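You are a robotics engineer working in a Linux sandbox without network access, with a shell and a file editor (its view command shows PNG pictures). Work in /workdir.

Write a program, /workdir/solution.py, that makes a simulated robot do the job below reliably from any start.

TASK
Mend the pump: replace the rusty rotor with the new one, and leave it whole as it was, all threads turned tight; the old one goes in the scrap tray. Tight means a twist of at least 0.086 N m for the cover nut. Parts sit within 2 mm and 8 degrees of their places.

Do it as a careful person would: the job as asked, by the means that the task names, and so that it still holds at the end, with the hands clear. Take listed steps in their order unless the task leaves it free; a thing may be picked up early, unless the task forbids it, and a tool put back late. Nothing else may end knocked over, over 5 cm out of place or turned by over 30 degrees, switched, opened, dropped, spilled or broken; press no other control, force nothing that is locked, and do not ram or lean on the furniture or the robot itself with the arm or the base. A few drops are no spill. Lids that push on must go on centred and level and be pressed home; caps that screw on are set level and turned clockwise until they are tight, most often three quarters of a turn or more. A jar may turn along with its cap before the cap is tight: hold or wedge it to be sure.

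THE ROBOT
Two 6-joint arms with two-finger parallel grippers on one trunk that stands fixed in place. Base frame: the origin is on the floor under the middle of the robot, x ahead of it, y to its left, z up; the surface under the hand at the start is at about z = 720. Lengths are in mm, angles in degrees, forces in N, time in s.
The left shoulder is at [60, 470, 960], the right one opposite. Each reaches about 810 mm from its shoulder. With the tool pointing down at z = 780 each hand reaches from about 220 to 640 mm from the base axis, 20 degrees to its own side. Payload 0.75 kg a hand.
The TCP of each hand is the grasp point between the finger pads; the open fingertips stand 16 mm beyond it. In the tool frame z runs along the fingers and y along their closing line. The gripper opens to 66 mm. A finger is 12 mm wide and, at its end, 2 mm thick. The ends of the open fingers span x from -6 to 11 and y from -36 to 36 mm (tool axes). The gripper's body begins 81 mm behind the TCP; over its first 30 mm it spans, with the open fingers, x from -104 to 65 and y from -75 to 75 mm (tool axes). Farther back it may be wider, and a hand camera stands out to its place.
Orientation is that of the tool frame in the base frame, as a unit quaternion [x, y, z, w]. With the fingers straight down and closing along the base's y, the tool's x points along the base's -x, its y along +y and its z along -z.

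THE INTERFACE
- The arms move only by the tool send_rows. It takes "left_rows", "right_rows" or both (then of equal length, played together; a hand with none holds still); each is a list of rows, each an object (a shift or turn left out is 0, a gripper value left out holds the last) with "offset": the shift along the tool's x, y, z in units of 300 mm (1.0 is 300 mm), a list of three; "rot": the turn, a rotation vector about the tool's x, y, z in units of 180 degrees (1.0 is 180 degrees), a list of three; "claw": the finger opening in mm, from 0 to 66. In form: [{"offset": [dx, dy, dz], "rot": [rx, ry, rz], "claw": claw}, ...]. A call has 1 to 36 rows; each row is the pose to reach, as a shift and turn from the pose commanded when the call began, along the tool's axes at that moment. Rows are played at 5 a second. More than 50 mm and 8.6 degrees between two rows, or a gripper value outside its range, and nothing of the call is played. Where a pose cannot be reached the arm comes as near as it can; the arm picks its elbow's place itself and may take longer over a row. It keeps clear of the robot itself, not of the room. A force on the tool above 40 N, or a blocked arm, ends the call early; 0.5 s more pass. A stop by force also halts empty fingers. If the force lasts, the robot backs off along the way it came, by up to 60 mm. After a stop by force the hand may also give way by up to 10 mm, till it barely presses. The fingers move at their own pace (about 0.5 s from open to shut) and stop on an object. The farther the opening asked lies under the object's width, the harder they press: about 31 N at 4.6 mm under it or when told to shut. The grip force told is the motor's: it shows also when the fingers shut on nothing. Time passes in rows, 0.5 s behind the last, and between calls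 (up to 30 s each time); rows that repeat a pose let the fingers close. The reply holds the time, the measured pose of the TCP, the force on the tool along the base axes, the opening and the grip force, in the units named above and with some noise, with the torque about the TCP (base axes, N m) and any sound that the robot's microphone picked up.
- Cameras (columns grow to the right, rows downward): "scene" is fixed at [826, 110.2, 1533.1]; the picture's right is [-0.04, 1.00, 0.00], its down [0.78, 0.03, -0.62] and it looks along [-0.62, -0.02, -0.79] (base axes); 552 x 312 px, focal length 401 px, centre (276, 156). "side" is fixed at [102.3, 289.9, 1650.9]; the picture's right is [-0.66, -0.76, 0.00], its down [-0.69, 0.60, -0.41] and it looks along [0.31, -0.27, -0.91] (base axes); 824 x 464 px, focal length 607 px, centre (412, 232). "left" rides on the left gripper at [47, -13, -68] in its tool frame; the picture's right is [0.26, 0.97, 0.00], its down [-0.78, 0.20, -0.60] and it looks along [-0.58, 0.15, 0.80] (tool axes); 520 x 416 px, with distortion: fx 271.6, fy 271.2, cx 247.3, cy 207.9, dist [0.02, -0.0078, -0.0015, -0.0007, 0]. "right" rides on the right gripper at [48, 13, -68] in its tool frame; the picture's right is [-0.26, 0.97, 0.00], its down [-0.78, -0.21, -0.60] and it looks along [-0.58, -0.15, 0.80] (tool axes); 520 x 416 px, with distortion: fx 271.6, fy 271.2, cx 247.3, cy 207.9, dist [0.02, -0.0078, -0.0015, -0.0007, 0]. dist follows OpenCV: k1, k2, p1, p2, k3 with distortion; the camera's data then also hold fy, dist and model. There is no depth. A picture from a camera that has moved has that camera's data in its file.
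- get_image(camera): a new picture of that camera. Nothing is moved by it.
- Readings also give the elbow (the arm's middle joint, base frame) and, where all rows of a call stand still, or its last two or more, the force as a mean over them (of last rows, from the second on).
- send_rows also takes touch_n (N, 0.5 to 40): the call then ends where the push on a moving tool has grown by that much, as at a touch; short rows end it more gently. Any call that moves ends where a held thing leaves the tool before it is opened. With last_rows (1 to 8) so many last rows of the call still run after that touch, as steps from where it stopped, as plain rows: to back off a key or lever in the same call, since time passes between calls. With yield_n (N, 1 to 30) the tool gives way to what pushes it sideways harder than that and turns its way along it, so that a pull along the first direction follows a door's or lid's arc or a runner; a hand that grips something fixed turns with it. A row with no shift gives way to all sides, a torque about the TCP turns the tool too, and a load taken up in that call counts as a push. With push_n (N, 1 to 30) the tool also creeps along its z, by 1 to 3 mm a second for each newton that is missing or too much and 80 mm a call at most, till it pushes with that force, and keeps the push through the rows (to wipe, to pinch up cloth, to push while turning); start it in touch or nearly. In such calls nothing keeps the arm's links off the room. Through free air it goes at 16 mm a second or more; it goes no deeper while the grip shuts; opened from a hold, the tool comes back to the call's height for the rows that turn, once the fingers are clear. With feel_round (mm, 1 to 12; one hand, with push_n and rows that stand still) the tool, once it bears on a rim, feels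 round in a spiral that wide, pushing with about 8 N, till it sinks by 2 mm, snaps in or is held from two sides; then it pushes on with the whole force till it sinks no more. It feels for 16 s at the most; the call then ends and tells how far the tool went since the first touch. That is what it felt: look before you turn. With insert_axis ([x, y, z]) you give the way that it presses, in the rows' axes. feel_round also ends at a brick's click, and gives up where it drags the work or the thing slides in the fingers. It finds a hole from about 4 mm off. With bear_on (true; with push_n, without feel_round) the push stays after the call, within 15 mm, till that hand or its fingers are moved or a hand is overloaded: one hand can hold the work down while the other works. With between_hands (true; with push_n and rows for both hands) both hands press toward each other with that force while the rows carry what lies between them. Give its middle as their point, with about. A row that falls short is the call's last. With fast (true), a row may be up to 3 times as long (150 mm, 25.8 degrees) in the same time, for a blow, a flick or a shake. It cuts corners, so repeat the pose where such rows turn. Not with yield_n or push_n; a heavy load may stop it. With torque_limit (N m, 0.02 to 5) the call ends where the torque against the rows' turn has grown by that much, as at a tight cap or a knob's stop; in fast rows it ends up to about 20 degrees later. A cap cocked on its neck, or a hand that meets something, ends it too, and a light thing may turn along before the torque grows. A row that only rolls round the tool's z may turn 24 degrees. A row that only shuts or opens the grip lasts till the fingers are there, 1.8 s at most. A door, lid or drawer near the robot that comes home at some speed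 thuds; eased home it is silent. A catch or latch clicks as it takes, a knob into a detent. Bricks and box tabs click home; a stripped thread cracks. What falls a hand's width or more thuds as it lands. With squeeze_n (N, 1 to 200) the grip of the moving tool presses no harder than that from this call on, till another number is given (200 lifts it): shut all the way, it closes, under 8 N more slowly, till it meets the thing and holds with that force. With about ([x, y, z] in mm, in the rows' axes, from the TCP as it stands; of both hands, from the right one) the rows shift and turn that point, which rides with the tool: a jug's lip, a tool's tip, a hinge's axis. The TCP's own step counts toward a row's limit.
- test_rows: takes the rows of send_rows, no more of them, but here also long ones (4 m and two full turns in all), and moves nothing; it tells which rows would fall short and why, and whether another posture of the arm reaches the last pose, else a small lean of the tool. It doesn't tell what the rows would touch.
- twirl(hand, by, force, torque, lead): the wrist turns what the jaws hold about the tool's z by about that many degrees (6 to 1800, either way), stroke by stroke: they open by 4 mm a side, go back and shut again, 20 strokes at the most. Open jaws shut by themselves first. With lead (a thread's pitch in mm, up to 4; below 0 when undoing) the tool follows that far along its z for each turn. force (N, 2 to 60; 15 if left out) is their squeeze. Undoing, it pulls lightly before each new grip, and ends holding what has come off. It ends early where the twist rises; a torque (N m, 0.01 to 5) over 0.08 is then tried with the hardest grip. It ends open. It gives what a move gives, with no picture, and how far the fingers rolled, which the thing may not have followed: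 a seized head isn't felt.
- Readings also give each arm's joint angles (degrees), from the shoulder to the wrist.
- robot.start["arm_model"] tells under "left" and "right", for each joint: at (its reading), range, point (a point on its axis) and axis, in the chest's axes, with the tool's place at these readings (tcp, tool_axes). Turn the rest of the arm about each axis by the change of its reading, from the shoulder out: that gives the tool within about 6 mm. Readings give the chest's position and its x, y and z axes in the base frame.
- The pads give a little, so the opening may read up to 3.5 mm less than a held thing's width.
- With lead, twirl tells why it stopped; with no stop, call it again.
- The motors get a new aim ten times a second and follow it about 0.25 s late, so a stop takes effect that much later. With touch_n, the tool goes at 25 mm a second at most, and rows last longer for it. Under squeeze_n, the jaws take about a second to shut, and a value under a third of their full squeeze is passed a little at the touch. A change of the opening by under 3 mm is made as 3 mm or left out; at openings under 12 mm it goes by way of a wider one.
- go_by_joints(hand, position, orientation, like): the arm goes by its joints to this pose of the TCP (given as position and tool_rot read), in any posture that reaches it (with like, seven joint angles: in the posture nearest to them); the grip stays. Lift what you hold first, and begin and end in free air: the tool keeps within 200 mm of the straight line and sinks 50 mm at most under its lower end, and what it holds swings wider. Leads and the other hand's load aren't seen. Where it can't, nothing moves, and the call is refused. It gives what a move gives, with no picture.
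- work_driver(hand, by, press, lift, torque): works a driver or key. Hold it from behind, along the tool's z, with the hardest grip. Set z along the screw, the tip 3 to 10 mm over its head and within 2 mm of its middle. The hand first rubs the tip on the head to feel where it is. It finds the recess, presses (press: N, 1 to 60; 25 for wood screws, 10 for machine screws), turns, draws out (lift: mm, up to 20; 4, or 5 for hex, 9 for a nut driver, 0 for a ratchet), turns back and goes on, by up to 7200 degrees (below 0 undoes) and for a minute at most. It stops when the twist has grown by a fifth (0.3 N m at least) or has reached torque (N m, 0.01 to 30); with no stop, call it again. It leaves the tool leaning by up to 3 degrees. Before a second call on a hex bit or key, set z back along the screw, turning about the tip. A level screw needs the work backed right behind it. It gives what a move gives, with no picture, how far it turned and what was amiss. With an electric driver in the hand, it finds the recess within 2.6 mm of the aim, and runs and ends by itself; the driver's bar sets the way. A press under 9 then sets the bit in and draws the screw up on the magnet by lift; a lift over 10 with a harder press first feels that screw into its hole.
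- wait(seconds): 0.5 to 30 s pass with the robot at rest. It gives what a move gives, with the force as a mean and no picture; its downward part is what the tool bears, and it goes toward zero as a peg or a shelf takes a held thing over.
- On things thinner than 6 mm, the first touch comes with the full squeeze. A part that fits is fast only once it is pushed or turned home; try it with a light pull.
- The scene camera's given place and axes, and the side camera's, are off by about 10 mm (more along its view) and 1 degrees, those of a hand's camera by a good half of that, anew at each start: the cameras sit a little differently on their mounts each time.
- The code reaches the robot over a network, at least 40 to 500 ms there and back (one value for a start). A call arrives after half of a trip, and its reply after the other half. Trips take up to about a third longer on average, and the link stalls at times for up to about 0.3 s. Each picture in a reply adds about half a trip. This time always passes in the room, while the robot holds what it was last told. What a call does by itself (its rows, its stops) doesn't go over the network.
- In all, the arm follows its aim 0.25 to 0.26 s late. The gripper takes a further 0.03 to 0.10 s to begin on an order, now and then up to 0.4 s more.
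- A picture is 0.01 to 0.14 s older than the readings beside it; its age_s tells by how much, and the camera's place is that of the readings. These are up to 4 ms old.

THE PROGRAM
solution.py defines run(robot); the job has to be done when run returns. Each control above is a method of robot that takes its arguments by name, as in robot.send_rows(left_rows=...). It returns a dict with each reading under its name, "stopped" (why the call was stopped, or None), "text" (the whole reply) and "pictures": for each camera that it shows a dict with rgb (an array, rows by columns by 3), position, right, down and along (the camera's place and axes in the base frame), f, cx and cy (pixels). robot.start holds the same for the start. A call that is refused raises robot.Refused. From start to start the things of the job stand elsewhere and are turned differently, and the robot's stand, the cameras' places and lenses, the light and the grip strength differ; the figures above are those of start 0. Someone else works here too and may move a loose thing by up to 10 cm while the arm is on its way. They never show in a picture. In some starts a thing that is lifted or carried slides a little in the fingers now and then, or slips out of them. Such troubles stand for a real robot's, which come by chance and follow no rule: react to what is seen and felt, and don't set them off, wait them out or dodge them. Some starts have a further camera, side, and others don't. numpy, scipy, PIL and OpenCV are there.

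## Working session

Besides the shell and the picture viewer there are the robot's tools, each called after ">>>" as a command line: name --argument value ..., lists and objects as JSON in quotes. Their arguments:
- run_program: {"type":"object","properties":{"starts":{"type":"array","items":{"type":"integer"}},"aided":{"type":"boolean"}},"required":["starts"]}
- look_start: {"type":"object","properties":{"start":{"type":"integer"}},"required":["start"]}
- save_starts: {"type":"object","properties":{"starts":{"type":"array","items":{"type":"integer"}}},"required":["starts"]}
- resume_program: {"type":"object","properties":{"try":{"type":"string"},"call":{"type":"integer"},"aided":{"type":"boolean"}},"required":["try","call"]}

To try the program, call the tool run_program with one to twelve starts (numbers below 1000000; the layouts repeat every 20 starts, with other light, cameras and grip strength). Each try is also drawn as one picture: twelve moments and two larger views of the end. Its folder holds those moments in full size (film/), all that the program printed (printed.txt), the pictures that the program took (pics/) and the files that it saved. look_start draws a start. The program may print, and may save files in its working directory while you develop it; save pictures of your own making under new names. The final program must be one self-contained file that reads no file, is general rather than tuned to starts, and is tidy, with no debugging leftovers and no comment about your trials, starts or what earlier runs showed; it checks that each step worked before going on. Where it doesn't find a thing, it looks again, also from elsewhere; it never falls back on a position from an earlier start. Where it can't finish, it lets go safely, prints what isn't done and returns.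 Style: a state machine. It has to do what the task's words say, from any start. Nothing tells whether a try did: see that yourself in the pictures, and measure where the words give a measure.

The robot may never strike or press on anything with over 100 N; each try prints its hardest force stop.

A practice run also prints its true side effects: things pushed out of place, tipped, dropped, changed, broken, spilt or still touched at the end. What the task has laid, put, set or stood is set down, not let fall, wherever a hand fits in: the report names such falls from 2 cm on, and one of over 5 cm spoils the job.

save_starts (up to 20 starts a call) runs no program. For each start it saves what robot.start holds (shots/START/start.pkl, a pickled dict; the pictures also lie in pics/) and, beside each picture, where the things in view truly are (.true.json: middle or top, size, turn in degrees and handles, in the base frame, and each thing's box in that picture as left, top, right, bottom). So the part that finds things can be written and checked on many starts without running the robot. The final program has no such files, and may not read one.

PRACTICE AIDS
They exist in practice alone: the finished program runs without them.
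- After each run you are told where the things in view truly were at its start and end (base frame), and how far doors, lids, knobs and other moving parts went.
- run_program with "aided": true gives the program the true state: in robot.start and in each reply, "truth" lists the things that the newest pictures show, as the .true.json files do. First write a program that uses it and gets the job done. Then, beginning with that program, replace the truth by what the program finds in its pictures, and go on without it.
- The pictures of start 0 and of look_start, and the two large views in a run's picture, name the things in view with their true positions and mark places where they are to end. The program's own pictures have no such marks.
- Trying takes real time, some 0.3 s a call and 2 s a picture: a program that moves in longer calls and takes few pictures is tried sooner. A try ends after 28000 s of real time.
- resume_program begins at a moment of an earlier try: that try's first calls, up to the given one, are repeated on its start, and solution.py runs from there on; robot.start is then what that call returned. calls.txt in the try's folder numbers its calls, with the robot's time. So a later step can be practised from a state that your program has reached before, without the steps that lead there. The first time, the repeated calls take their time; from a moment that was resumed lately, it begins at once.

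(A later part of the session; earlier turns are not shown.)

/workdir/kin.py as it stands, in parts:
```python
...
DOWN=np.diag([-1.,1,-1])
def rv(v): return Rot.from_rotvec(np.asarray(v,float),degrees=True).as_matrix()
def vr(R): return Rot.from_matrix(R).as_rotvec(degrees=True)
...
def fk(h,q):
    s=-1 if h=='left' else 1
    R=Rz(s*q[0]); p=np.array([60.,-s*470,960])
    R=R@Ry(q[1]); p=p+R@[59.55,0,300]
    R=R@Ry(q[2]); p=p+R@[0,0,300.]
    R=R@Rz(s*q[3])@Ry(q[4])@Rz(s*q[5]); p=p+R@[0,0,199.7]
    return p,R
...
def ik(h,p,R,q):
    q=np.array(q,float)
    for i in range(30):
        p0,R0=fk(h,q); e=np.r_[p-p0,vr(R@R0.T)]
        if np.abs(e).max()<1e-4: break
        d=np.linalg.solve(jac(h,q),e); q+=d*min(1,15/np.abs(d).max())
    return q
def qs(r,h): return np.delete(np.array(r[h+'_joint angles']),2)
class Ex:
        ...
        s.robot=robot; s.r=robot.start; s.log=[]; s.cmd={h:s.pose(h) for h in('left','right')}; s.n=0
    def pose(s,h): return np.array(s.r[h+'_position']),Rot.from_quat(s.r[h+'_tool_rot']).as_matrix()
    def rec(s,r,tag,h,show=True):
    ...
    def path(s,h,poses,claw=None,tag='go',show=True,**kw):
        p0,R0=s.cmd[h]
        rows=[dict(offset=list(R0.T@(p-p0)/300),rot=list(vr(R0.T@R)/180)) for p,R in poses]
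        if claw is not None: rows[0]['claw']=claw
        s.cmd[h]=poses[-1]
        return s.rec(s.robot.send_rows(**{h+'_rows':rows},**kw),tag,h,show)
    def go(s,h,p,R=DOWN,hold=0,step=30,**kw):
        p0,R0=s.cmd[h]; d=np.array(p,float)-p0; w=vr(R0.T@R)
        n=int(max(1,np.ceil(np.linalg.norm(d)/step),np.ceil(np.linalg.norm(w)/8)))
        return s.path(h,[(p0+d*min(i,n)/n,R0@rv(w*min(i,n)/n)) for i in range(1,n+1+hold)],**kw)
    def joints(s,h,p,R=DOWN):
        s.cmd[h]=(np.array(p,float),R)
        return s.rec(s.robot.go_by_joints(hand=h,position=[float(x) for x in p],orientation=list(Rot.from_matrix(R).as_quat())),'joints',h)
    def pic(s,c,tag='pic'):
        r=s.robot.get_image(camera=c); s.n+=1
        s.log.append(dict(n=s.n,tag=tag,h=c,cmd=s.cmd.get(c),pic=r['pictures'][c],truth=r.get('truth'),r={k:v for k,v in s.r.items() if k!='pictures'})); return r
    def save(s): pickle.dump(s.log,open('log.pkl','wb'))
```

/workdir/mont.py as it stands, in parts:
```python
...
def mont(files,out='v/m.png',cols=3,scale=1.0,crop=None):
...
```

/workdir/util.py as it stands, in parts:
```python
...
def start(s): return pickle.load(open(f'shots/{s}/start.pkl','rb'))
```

View /workdir/v/m.png

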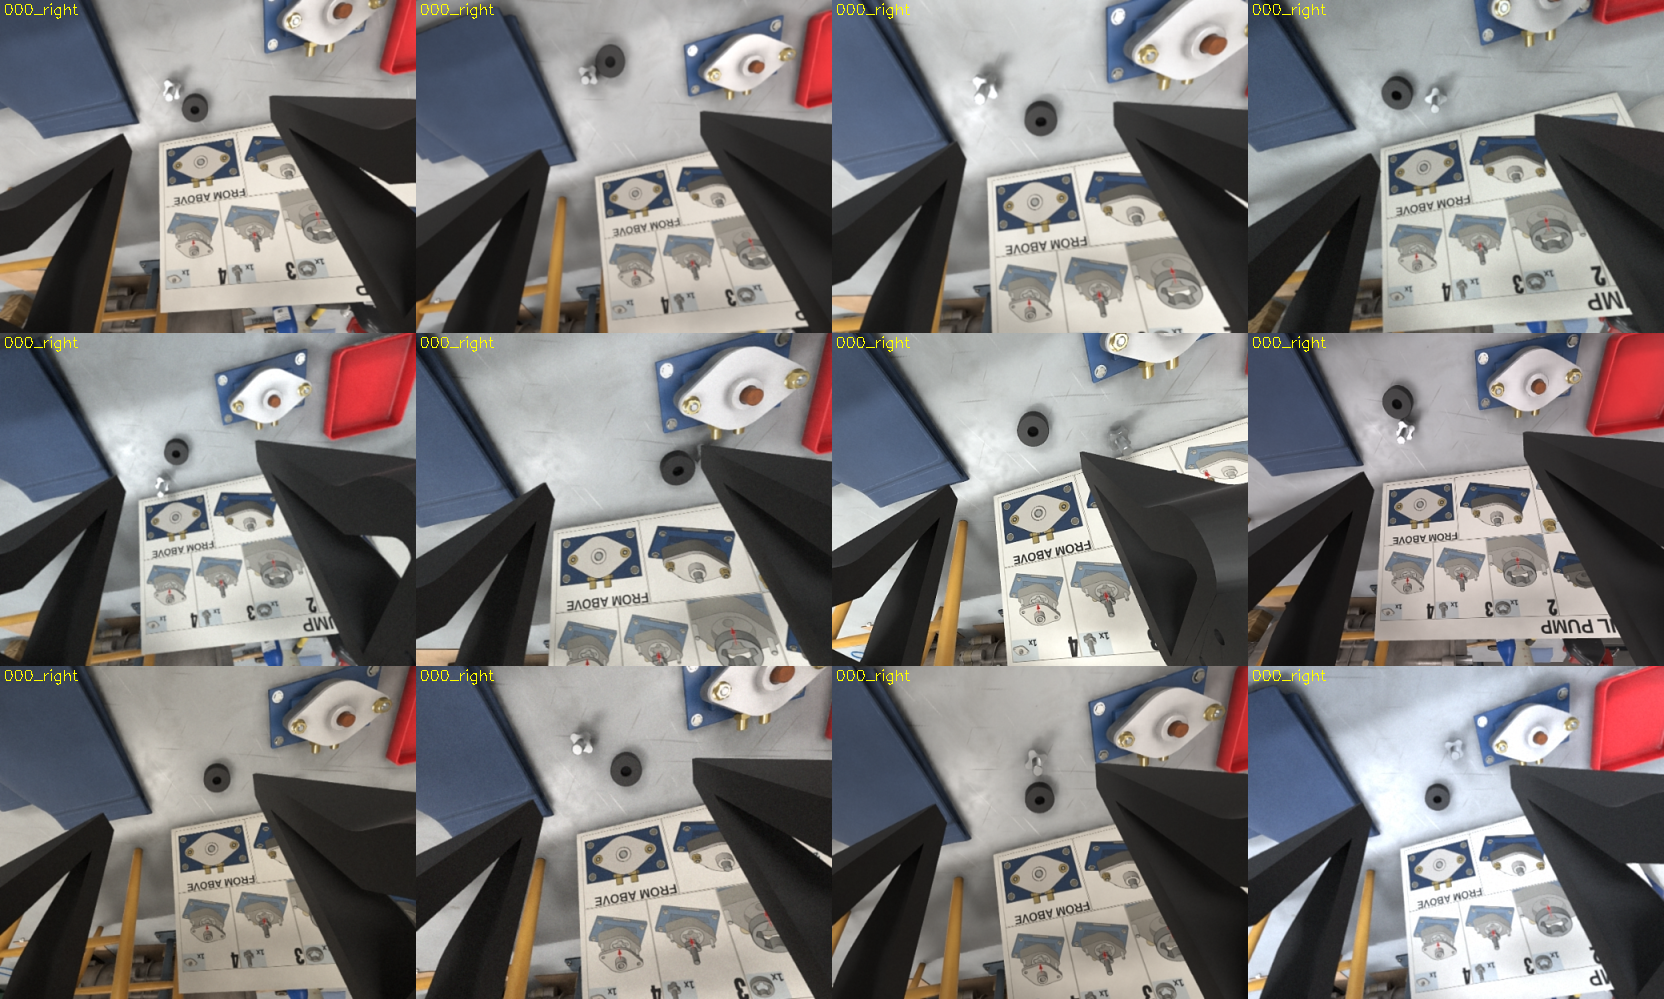

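```bash
cd /workdir
cat > vis.py <<'E'
import numpy as np, cv2
from kin import rv,vr,Rz
def unit(v): return v/np.linalg.norm(v,axis=-1,keepdims=True)
class View:
    def __init__(s,P):
        s.rgb=P['rgb'].astype(np.float32); s.h,s.w=s.rgb.shape[:2]
        s.f=np.array([P['f'],P.get('fy',P['f'])]); s.c0=np.array([P['cx'],P['cy']]); s.dist=np.array(P.get('dist',np.zeros(5)),float)
        s.p=np.array(P['position'],float); U,_,V=np.linalg.svd(np.array([P['right'],P['down'],P['along']]).T); s.R=U@V
        s.p0,s.R0=s.p.copy(),s.R.copy()
        im=cv2.GaussianBlur(s.rgb,(0,0),0.7); hi,lo=im.max(2),im.min(2)
        grey=(hi-lo<0.2*hi)&(lo>80)&(hi<245)
        im=im*(170/np.median(im[grey],0) if grey.sum()>500 else 1); im=im.astype(np.float32)
        r,g,b=cv2.split(im); s.im=im
        s.maps=dict(light=(r+g+b)/3,blue=np.maximum(b-r,0),rust=np.maximum(r-g,0),brass=np.maximum(g-b,0))
    def project(s,X,p=None,R=None):
        Y=(X-(s.p if p is None else p))@(s.R if R is None else R)
        z=np.maximum(Y[...,2],1); x,y=Y[...,0]/z,Y[...,1]/z; r=np.minimum(x*x+y*y,2.5); k1,k2,p1,p2,k3=s.dist
        g=1+r*(k1+r*(k2+r*k3))
        return np.stack([x*g+2*p1*x*y+p2*(r+2*x*x),y*g+p1*(r+2*y*y)+2*p2*x*y],-1)*s.f+s.c0
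    def ray(s,uv):
        uv=np.asarray(uv,float); K=np.array([[s.f[0],0,s.c0[0]],[0,s.f[1],s.c0[1]],[0,0,1]])
        n=cv2.undistortPoints(uv.reshape(-1,1,2),K,s.dist).reshape(uv.shape)
        return np.concatenate([n,np.ones(n.shape[:-1]+(1,))],-1)@s.R.T
    def at(s,uv,z):
        d=s.ray(uv); return s.p+d*((z-s.p[2])/d[...,2:])
    def sample(s,m,uv,border=0):
        m=s.maps[m] if isinstance(m,str) else m
        u=uv.reshape(-1,uv.shape[-2],2).astype(np.float32)
        return cv2.remap(m,u,None,cv2.INTER_LINEAR,borderValue=border).reshape(uv.shape[:-1]+m.shape[2:])
    def inside(s,uv,m=3): return (uv[...,0]>m)&(uv[...,1]>m)&(uv[...,0]<s.w-1-m)&(uv[...,1]<s.h-1-m)
def circle(r,c=(0,0),n=32,a0=0):
    a=np.radians(a0)+np.arange(n)*2*np.pi/n; return np.c_[np.cos(a),np.sin(a)]*r+c
def hull(P): return P[cv2.convexHull(P.astype(np.float32),returnPoints=False)[:,0]]
class Prism:
    def __init__(s,poly,z0,z1,key=None,top=False,step=3,name=''):
        s.poly=np.array(poly,float); s.z0,s.z1,s.key,s.top,s.name=z0,z1,key,top,name
        e=np.roll(s.poly,-1,0)-s.poly; l=np.linalg.norm(e,axis=1); s.n=np.c_[e[:,1],-e[:,0]]/l[:,None]; s.d=(s.n*s.poly).sum(1)
        c=np.r_[0,np.cumsum(l)]; t=np.arange(step/2,c[-1],step); i=np.searchsorted(c,t)-1
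        s.pts=s.poly[i]+e[i]*((t-c[i])/l[i])[:,None]; s.nrm=s.n[i]; s.step=step
    def edges(s,eye):
        front=((eye[:2]-s.pts)*s.nrm).sum(1)>0
        X=np.c_[s.pts,np.where(front&(not s.top),s.z0,s.z1)]; N=np.c_[s.nrm,0*front]; T=np.c_[-s.nrm[:,1],s.nrm[:,0],0*front]
        if not s.top:
            f=s.n@eye[:2]>s.d; z=np.arange(s.z0+s.step/2,s.z1,s.step)
            for i in np.nonzero(f!=np.roll(f,1))[0]:
                X=np.r_[X,np.c_[np.tile(s.poly[i],(len(z),1)),z]]; N=np.r_[N,np.tile(np.r_[unit(s.n[i]+s.n[i-1]),0],(len(z),1))]; T=np.r_[T,np.tile([0,0,1.],(len(z),1))]
        return X,N,T
    def hides(s,X,eye,m=1.5):
        n=np.r_[np.c_[s.n,0*s.d],[[0,0,1],[0,0,-1]]]; d=np.r_[s.d+m,s.z1,-s.z0]
        a=X@n.T-d; b=(eye-X)@n.T; t=-a/np.where(abs(b)<1e-9,1e-9,b)
        return np.maximum(np.where(b<0,t,-1).max(1),0)<np.minimum(np.where(b>=0,t,2).min(1),1)-1e-6
def rect(a,b,c=(0,0)): return np.array([(-a,-b),(a,-b),(a,b),(-a,b)],float)+c
def lozenge(R=37,r=11.5): return hull(np.r_[circle(R,n=72),circle(r,(0,48)),circle(r,(0,-48))])
def pump(g=None):
    g=dict(a=42,b=72,zp=726,R=37,r=11.5,rs=6,zs=812,rn=8.5,zn=784)|(g or {})
    return [Prism(rect(g['a'],g['b']),720,g['zp'],'blue',name='plate'),Prism(lozenge(),750,774),Prism(rect(12,24,(46,0)),754,770),Prism(lozenge(g['R'],g['r']),774,782,'light',True,2,name='cover'),
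      Prism(circle(12),782,798),Prism(circle(g['rs']),798,g['zs'],'rust',step=1.5,name='shaft')]+[q for y in(-48,48) for q in (Prism(circle(g['rn'],(0,y)),782,g['zn'],'brass',step=2,name='nut'),Prism(circle(6.5,(0,y)),786,793))]
def outline(parts,eye):
    out=[]
    for q in parts:
        if q.key:
            X,N,T=q.edges(eye); ok=np.ones(len(X),bool)
            for o in parts:
                if o.z1>q.z1: ok&=~o.hides(X,eye)
            out.append((q,X[ok],N[ok],T[ok]))
    return out
def measure(v,key,X,N,T,reach):
    uv=v.project(X); t=unit(v.project(X+0.1*T)-uv); n=np.c_[t[:,1],-t[:,0]]
    n*=np.sign(((v.project(X+0.1*N)-uv)*n).sum(1))[:,None]
    d=np.arange(-reach-1,reach+1.01,0.5); G=uv[:,None]+d[None,:,None]*n[:,None]
    pr=sum(v.sample(key,G+k*t[:,None]) for k in(-1,0,1))/3
    g=(pr[:,:-4]-pr[:,4:]); d=d[2:-2]; G=G[:,2:-2]
    g=g*v.inside(G)*(v.sample('free',G)>0.99)
    i=np.argmax(g*np.exp(-0.5*(d/reach)**2),1); j=np.clip(i,1,len(d)-2); k=np.arange(len(X))
    a,b,c=g[k,j-1],g[k,j],g[k,j+1]
    off=d[j]+0.5*np.clip(0.5*(a-c)/np.minimum(a-2*b+c,-1e-6),-1,1)
    ok=(i==j)&(b>9)&(a>0)&(c>0)&v.inside(uv)&(v.sample('free',uv)>0.99)
    return ok,uv+off[:,None]*n,n
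def track(v,parts,origin,reaches=(16,10,6,3,2,2),sp=10,sr=5):
    if 'free' not in v.maps:
        dark=cv2.morphologyEx((v.im.max(2)<75).astype(np.uint8),cv2.MORPH_OPEN,np.ones((5,5)))
        v.maps['free']=1-cv2.dilate(dark,np.ones((9,9))).astype(np.float32)
    p0,R0=v.p.copy(),v.R.copy(); piv=p0+R0[:,2]*84; x=np.zeros(6); W=np.r_[[1/sp]*3,[1/sr]*3]
    def pose(x): Q=rv(x[3:]); return piv+Q@(p0-piv)+x[:3],Q@R0
    for reach in reaches:
        M=[]
        for q,X,N,T in outline(parts,v.p-origin):
            if len(X)==0: continue
            ok,uv,n=measure(v,q.key,X+origin,N,T,reach); M.append((X[ok]+origin,uv[ok],n[ok],np.array([q.name]*ok.sum(),str),N[ok]))
        X,uv,n,names,N=map(np.concatenate,zip(*M))
        f=lambda x:((v.project(X,*pose(x))-uv)*n).sum(1)
        for it in range(5):
            r=f(x); J=np.array([(f(x+e*1e-3)-r)*1e3 for e in np.eye(6)]).T
            sc=reach/5; w=1/(1+(r/sc)**2)/(3*sc)**2
            H=J.T@(J*w[:,None])+np.diag(W**2); x-=np.linalg.solve(H,J.T@(w*r)+W**2*x)
        v.p,v.R=pose(x)
    return dict(X=X,uv=uv,n=n,names=names,N=N,r=f(x),sd=np.sqrt(np.diag(np.linalg.inv(H))),x=x)
def coarse(v,parts,origin,span=50):
    g=np.stack(np.meshgrid(np.arange(-57,58,6.),np.arange(-87,88,6.),[726.]),-1).reshape(-1,3)
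    blue=(abs(g[:,0])<42)&(abs(g[:,1])<72)
    for o in parts[1:]: blue&=~o.hides(g,v.p-origin,0)
    D=np.stack(np.meshgrid(np.arange(-span,span+1,2.5),np.arange(-span,span+1,2.5),[0.]),-1).reshape(-1,3)
    m=np.clip(v.maps['blue']/(v.maps['light']+10)*3-0.5,0,1)
    S=v.sample(m,v.project(origin+D[:,None]+g))@np.where(blue,1,-1.)
    v.p=v.p-D[S.argmax()]; return S.max()/max(blue.sum(),1)
def draw(v,res,k=2):
    im=cv2.resize(v.rgb[:,:,::-1].astype(np.uint8),None,fx=k,fy=k,interpolation=cv2.INTER_CUBIC)
    for u,r in zip(v.project(res['X']),res['r']): cv2.circle(im,tuple(np.round(((u+.5)*k-.5)*16).astype(int)),16,(0,255,0) if abs(r)<1 else (0,0,255),-1,cv2.LINE_AA,4)
    return im
E
cat > t2.py <<'E'
from kin import *; from vis import *; from mont import mont
np.set_printoptions(linewidth=200,suppress=True,precision=2)
L=pickle.load(open('runs/003_start0/log.pkl','rb')); O=np.array([370,70,0.]); ims=[]; out=[]
for e in L:
    if 'pic' not in e or e['h']!='left': continue
    v=View(e['pic']); parts=pump(); t=time.time()
    s=coarse(v,parts,O); res=track(v,parts,O); res=track(v,parts,O,(4,2,2))
    p,R=np.array(e['r']['left_position']),Rot.from_quat(e['r']['left_tool_rot']).as_matrix()
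    Q=v.R@v.R0.T
    print(e['n'],qs(e['r'],'left'),round(s,2),'dtcp',v.p+Q@(p-v.p0)-p,vr(Q),len(res['r']),round(np.median(abs(res['r'])),2),res['sd'][[0,2,3,4]])
    ims.append(draw(v,res,1)); out.append((e,v,res))
pickle.dump(out,open('v/t2.pkl','wb'))
mont(ims[6:24:3])
E
python3 t2.py
```

```text
3 [52.1 33.9 71.8  0.  75.7 51.9] 0.44 dtcp [ 0.48 -0.91  5.18] [-1.57  3.68  3.4 ] 313 0.32 [0.36 0.37 0.19 0.14]
14 [53.6 35.7 70.2  1.2 76.5 53.5] 0.5 dtcp [ 1.4  -0.62  5.81] [-1.54  4.05  3.41] 301 0.26 [0.37 0.34 0.21 0.15]
25 [52.3 35.6 71.3  0.2 75.3 52.5] 0.47 dtcp [ 0.81 -1.37  5.4 ] [-1.47  3.68  3.52] 302 0.32 [0.32 0.33 0.19 0.14]
36 [50.7 34.8 72.6 -1.4 73.9 50.6] 0.35 dtcp [0.28 1.97 5.  ] [-3.01  3.5   3.48] 269 0.33 [0.38 0.31 0.19 0.17]
47 [52.1 34.6 72.2  0.1 74.7 52. ] 0.45 dtcp [ 0.88 -1.23  5.43] [-1.53  3.7   3.46] 309 0.38 [0.34 0.36 0.2  0.14]
58 [53.6 35.6 70.2  1.2 76.6 53.6] 0.5 dtcp [ 1.32 -1.04  5.73] [-1.44  4.05  3.42] 300 0.24 [0.38 0.34 0.19 0.15]
69 [52.2 35.6 71.2  0.2 75.3 52.2] 0.47 dtcp [ 0.72 -1.18  5.6 ] [-1.47  3.65  3.51] 302 0.31 [0.32 0.34 0.19 0.13]
71 [52.2 37.2 75.4  0.1 67.9 52.2] 0.51 dtcp [ 0.9  -1.23  5.22] [-1.26  3.5   3.92] 259 0.23 [0.21 0.24 0.16 0.12]
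73 [49.7 40.9 69.3  0.1 70.7 49.8] 0.1 dtcp [0.76 1.06 5.7 ] [-3.25  3.39  3.51] 193 0.34 [0.29 0.27 0.16 0.19]
75 [49.2 35.7 83.8  0.9 58.9 51.2] 0.28 dtcp [ 1.85 -0.47  4.9 ] [-2.42  3.35  4.33] 180 0.31 [0.2  0.22 0.17 0.15]
77 [52.9 49.3 60.5 -0.5 73.3 56.5] 0.59 dtcp [ 1.13 -0.51  5.37] [-1.53  3.18  4.05] 187 0.27 [0.14 0.19 0.15 0.16]
79 [43.9 37.6 82.4 -0.4 63.2 47.6] 0.31 dtcp [  1.83   1.37 -13.09] [-2.22  0.58  4.14] 54 0.13 [0.35 0.78 0.29 0.31]
81 [49.7 37.6 75.3 -0.3 68.7 98. ] 0.07 dtcp [3.81 2.72 4.12] [-3.36  4.03  3.63] 175 0.3 [0.25 0.26 0.26 0.17]
83 [ 49.9  37.6  75.2  -0.4  68.7 143. ] 0.09 dtcp [4.3  4.67 3.75] [-3.02  4.2   3.44] 146 0.18 [0.43 0.33 0.24 0.31]
85 [ 48.8  37.3  79.   -0.3  66.9 175.1] 0.28 dtcp [2.8  4.53 2.81] [-2.18  3.59  2.3 ] 170 0.52 [0.31 0.3  0.21 0.23]
87 [ 50.2  37.5  74.9   0.1  69.1 132.3] 0.07 dtcp [3.71 1.39 4.81] [-1.03  3.82  3.67] 142 0.23 [0.41 0.3  0.33 0.28]
89 [50.3 37.8 74.7  0.1 68.9 -2.6] 0.32 dtcp [-1.95  1.59  4.86] [-2.84  3.35  4.17] 239 0.33 [0.22 0.22 0.16 0.16]
91 [ 50.3  37.8  74.6   0.   69.2 -47.6] 0.54 dtcp [-2.31  4.29  5.25] [-2.93  3.57  4.02] 232 0.32 [0.26 0.34 0.43 0.18]
93 [ 52.7  41.6  67.6   0.   72.3 -75. ] 0.07 dtcp [-0.63  4.62  5.21] [-2.01  4.45  4.45] 176 0.23 [0.36 0.25 0.28 0.26]
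95 [50.4 37.6 72.3  0.1 73.4 41.7] 0.39 dtcp [-0.62 -0.79  5.5 ] [-1.63  3.15  3.72] 272 0.28 [0.24 0.29 0.18 0.13]
97 [50.4 37.6 72.3  0.1 73.5 41.9] 0.38 dtcp [-0.41 -1.15  5.68] [-1.54  3.16  3.68] 274 0.34 [0.24 0.31 0.18 0.12]
99 [50.4 37.5 72.3  0.1 73.5 41.9] 0.39 dtcp [-0.36 -1.04  5.68] [-1.6   3.17  3.69] 274 0.35 [0.24 0.32 0.18 0.13]
101 [50.3 37.5 72.2  0.1 73.6 41.9] 0.39 dtcp [-0.55 -1.04  5.35] [-1.65  3.15  3.68] 276 0.35 [0.25 0.32 0.18 0.13]
103 [50.3 37.5 72.2  0.1 73.6 41.9] 0.39 dtcp [-0.53 -1.05  5.4 ] [-1.63  3.15  3.68] 269 0.32 [0.25 0.32 0.18 0.13]
105 [50.3 37.4 72.2  0.1 73.6 41.9] 0.38 dtcp [-0.37 -1.    5.8 ] [-1.63  3.16  3.67] 270 0.33 [0.24 0.33 0.18 0.12]
107 [50.3 37.4 72.2  0.1 73.6 41.9] 0.37 dtcp [-0.34  0.76  5.06] [-2.82  3.22  3.68] 269 0.34 [0.25 0.3  0.18 0.13]
```

View /workdir/v/m.png

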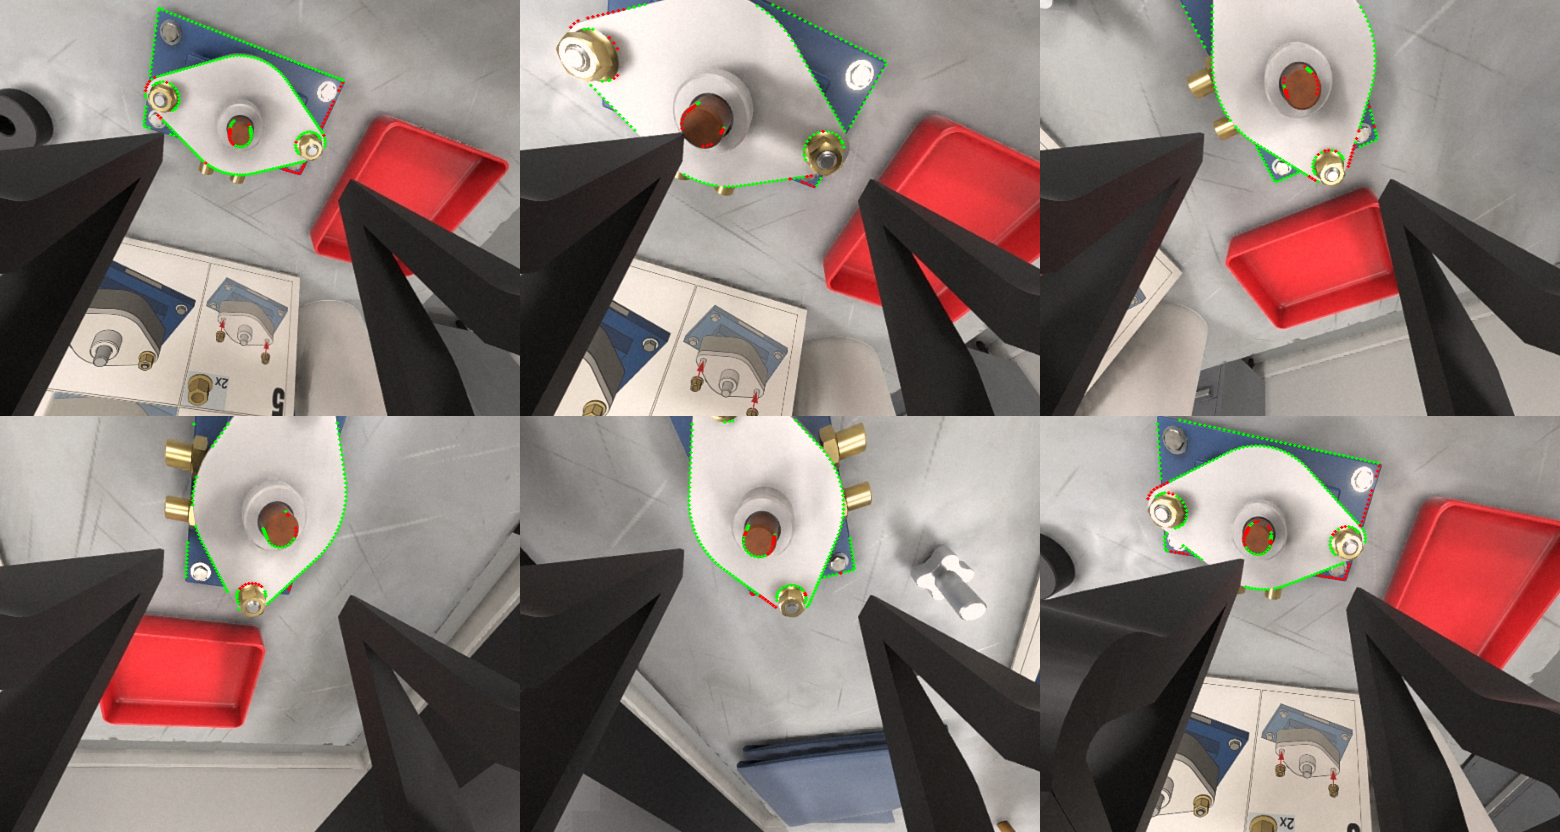

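```bash
cd /workdir; cat > t3.py <<'E'
from kin import *; from vis import *; from mont import mont
np.set_printoptions(linewidth=200,suppress=True,precision=2)
out=pickle.load(open('v/t2.pkl','rb')); O=np.array([370,70,0.])
out=[o for o in out if o[0]['n'] not in(79,14,25,47,69,97,99,101,103)]
import json
for n in ('004','006','016','020','094','099'):
    P=json.load(open(f'runs/002_start0/pics/{n}_right.json')); P['rgb']=cv2.imread(f'runs/002_start0/pics/{n}_right.png')[:,:,::-1]
    v=View(P); coarse(v,pump(),O); r=track(v,pump(),O); out.append((dict(n=n),v,r))
g=dict(a=42,b=72,zp=726,R=37,r=11.5,rs=7,zs=812,rn=8.5,zn=784)
for it in range(8):
    parts=pump(g); rows=[];rr=[]; n=len(out)
    for k,(e,v,_) in enumerate(out):
        res=track(v,parts,O,(4,) if it<4 else (2.5,)); X,N,nm=res['X'],res['N'],res['names']; Z=np.array([0,0,1.]); out[k]=(e,v,res)
        f=lambda X,p,R:((v.project(X,p,R)-res['uv'])*res['n']).sum(1)
        r=f(X,v.p,v.R); J=np.zeros((len(r),6*n+12))
        for i,d in enumerate(np.eye(6)*1e-3): J[:,6*k+i]=(f(X,v.p+d[:3],rv(d[3:])@v.R)-r)*1e3
        t=np.clip((abs(X[:,1]-70)-19.6)/(54.1-19.6),0,1)
        D=[((nm=='plate')&(abs(N[:,0])>.5),N),((nm=='plate')&(abs(N[:,1])>.5),N),((nm=='plate')&(X[:,2]>721),Z),((nm=='cover')*(1-t),N),((nm=='cover')*t,N),(nm=='shaft',N),((nm=='shaft')&(X[:,2]>g['zs']-.01),Z),(nm=='nut',N),((nm=='nut')&(X[:,2]>782.01),Z),(nm=='plate',np.array([1,0,0.])),(nm=='plate',np.array([0,1,0.])),(nm=='shaft',np.array([1,0,0.]))]
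        for i,(m,d) in enumerate(D): J[:,6*n+i]=(f(X+1e-3*m[:,None]*d,v.p,v.R)-r)*1e3
        rows.append(J); rr.append(r)
    J=np.vstack(rows); r=np.concatenate(rr); x=np.zeros(J.shape[1])
    for sc in (3,2,1,.5,.5):
        w=1/(1+((r+J@x)/sc)**2); x=-np.linalg.solve(J.T@(J*w[:,None])+1e-3*np.eye(len(x)),J.T@(w*r))
    for k,(e,v,_) in enumerate(out): v.p=v.p+x[6*k:6*k+3]; v.R=rv(x[6*k+3:6*k+6])@v.R
    for i,k in enumerate(g): g[k]=round(float(g[k]+x[6*n+i]),2)
    print(g,x[-3:],np.median(abs(r)),np.median(abs(r+J@x)))
for e,v,res in out:
    Q=v.R@v.R0.T; p=v.p0+84*v.R0[:,2]; print(e['n'],v.p+Q@(p-v.p0)-p,vr(Q),len(res['r']),round(np.median(abs(res['r'])),2))
mont([draw(v,res,2)[:460] for e,v,res in (out[3],out[6])],cols=1)
E
python3 t3.py
```

```text
{'a': 41.83, 'b': 71.81, 'zp': 729.04, 'R': 36.92, 'r': 10.89, 'rs': 6.68, 'zs': 811.51, 'rn': 8.3, 'zn': 784.67} [ 0.02  0.06 -0.2 ] 0.3554349746615288 0.1724390305262602
{'a': 41.77, 'b': 71.73, 'zp': 729.27, 'R': 36.91, 'r': 10.88, 'rs': 6.71, 'zs': 811.44, 'rn': 8.29, 'zn': 785.38} [-0.12  0.04 -0.13] 0.1843896441207283 0.1697817092350366
{'a': 41.74, 'b': 71.68, 'zp': 729.35, 'R': 36.9, 'r': 10.87, 'rs': 6.71, 'zs': 811.43, 'rn': 8.33, 'zn': 784.87} [-0.11  0.03 -0.14] 0.18538232486304482 0.1699083241697344
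{'a': 41.73, 'b': 71.67, 'zp': 729.39, 'R': 36.91, 'r': 10.87, 'rs': 6.71, 'zs': 811.43, 'rn': 8.29, 'zn': 785.34} [-0.1   0.04 -0.14] 0.18247909009840838 0.16692902664581993
{'a': 41.73, 'b': 71.66, 'zp': 729.37, 'R': 36.9, 'r': 10.86, 'rs': 6.71, 'zs': 811.42, 'rn': 8.33, 'zn': 784.85} [-0.1   0.04 -0.14] 0.17352398437783959 0.16869959238314924
{'a': 41.73, 'b': 71.67, 'zp': 729.39, 'R': 36.9, 'r': 10.87, 'rs': 6.71, 'zs': 811.42, 'rn': 8.3, 'zn': 785.3} [-0.11  0.04 -0.14] 0.1705820256213312 0.16534619622512003
{'a': 41.72, 'b': 71.66, 'zp': 729.39, 'R': 36.9, 'r': 10.86, 'rs': 6.71, 'zs': 811.4, 'rn': 8.33, 'zn': 784.85} [-0.11  0.04 -0.14] 0.17271107008815043 0.16823672536228296
{'a': 41.73, 'b': 71.67, 'zp': 729.41, 'R': 36.9, 'r': 10.87, 'rs': 6.71, 'zs': 811.42, 'rn': 8.3, 'zn': 785.28} [-0.1   0.04 -0.14] 0.17146239967375826 0.16618779089156213
3 [0.95 0.08 4.54] [-2.04  3.82  3.42] 321 0.12
36 [ 0.75 -0.03  4.28] [-2.06  3.65  3.59] 283 0.13
58 [1.59 0.18 5.03] [-1.95  4.1   3.43] 309 0.15
71 [ 1.19 -0.24  4.64] [-1.92  3.6   3.9 ] 270 0.12
73 [ 1.16 -0.61  4.6 ] [-1.95  3.57  3.76] 219 0.14
75 [ 2.25 -1.12  4.65] [-1.72  3.61  4.24] 191 0.21
77 [1.43 0.38 4.99] [-2.22  3.7   3.75] 190 0.23
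81 [3.25 0.94 4.09] [-2.05  3.69  3.87] 182 0.21
83 [3.38 3.39 3.9 ] [-2.07  3.76  3.81] 160 0.12
85 [2.4  4.57 4.56] [-2.35  3.11  4.27] 185 0.25
87 [3.35 2.97 4.07] [-2.08  3.74  3.81] 168 0.16
89 [-1.81  0.44  4.59] [-2.2   3.34  3.87] 250 0.14
91 [-2.46  2.37  5.19] [-1.94  3.42  3.95] 235 0.18
93 [-1.9   4.52  5.21] [-2.12  3.63  3.72] 182 0.18
95 [-0.15 -0.02  4.92] [-2.18  3.39  3.73] 273 0.16
105 [ 0.09 -0.14  5.09] [-2.22  3.4   3.68] 266 0.14
107 [ 0.08 -0.26  4.91] [-2.2   3.41  3.68] 272 0.17
004 [-2.42  2.92  4.17] [-1.14 -0.41  1.45] 239 0.21
006 [-3.24  2.82  4.71] [-1.1  -0.45  1.68] 232 0.24
016 [-3.85  3.33  4.78] [-1.24 -0.61  1.54] 280 0.21
020 [-3.97  3.59  5.14] [-1.43 -0.33  1.81] 217 0.27
094 [-2.87 -0.53  4.59] [-1.23 -0.89  1.42] 294 0.21
099 [-1.32  6.59  4.09] [-1.2  -0.73  1.5 ] 207 0.16
```

View /workdir/v/m.png

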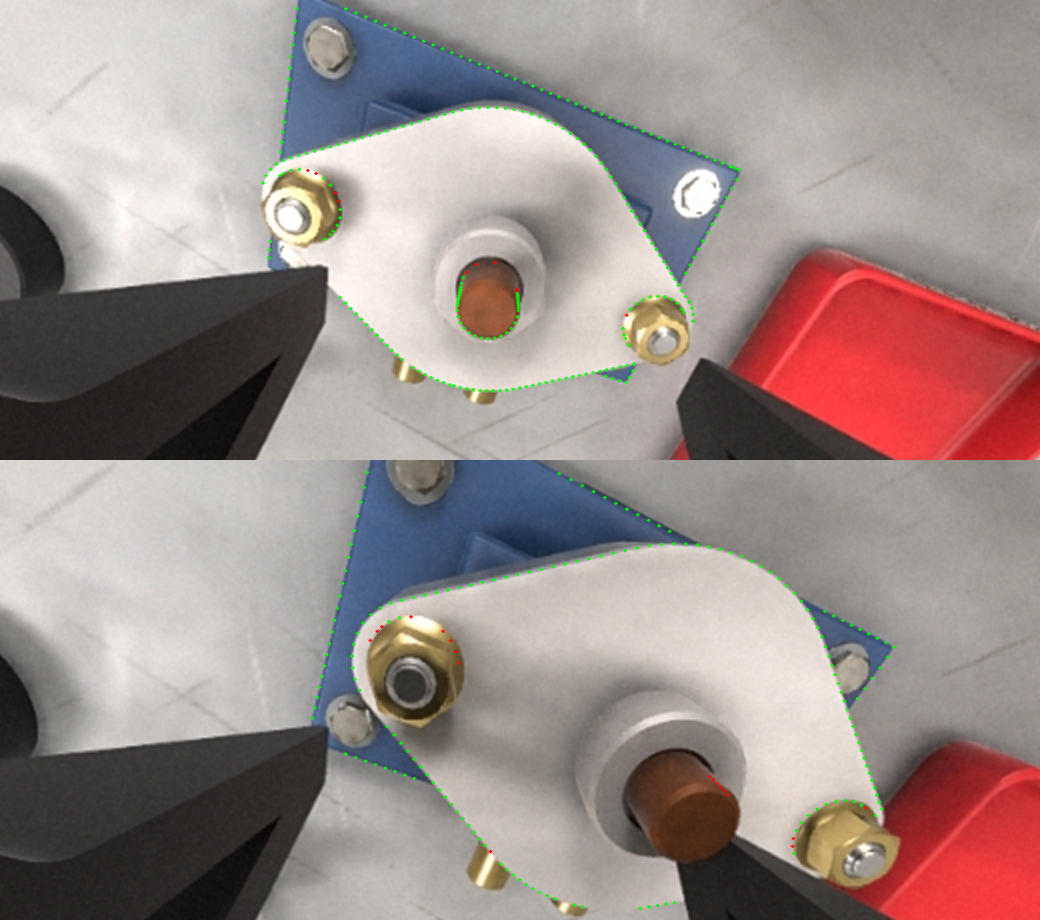

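```bash
cd /workdir; sed -i 's/g=dict(a=42,b=72,zp=726,R=37,r=11.5,rs=6,zs=812,rn=8.5,zn=784)|/g=dict(a=41.75,b=71.7,zp=729.4,R=36.9,r=10.9,rs=6.7,zs=811.4,rn=8.3,zn=785)|/; s/Prism(circle(12),782,798)/Prism(circle(13),782,798)/' vis.py
cat kin.py - > solution.py <<'E'
def run(robot):
    E=Ex(robot)
    T={t['name']:t for t in robot.start['truth']}
    x,y=T['pump cover']['centre'][:2]
    for h,o,s in (('left','right',1),('right','left',-1)):
        E.joints(o,[330,-s*330+y,1030])
        P=np.array([x-10,y+s*48,885.])
        E.joints(h,P); E.go(h,P,hold=1); E.pic(h,'w')
        for w in (50,35,20,10,0):
            E.go(h,P,claw=w,hold=2); E.pic(h,'w')
        E.go(h,P,claw=66)
        for w in [(0,0,-s*50),(0,0,-s*100),(0,0,s*40),(-s*15,0,0),(0,-15,0),(0,0,0)]:
            E.go(h,P,rv(w)@DOWN,hold=2); E.pic(h,'c')
        E.joints(h,P+[0,0,20]); E.go(h,P-[0,0,20])
        q=ik(h,*E.cmd[h],qs(E.r,h))
        for j,st,n in ((4,0.08,6),(0,0.04,6),(2,0.2,5),(1,0.3,6)):
            for sg in [1]*n+[-1]*2*n+[1]*n:
                q[j]+=sg*st
                E.path(h,[fk(h,q)]*2,tag=f'ramp{j}',show=False)
        E.go(h,P+[-30,s*30,40])
    E.save()
E
```

```text
(no output)
```

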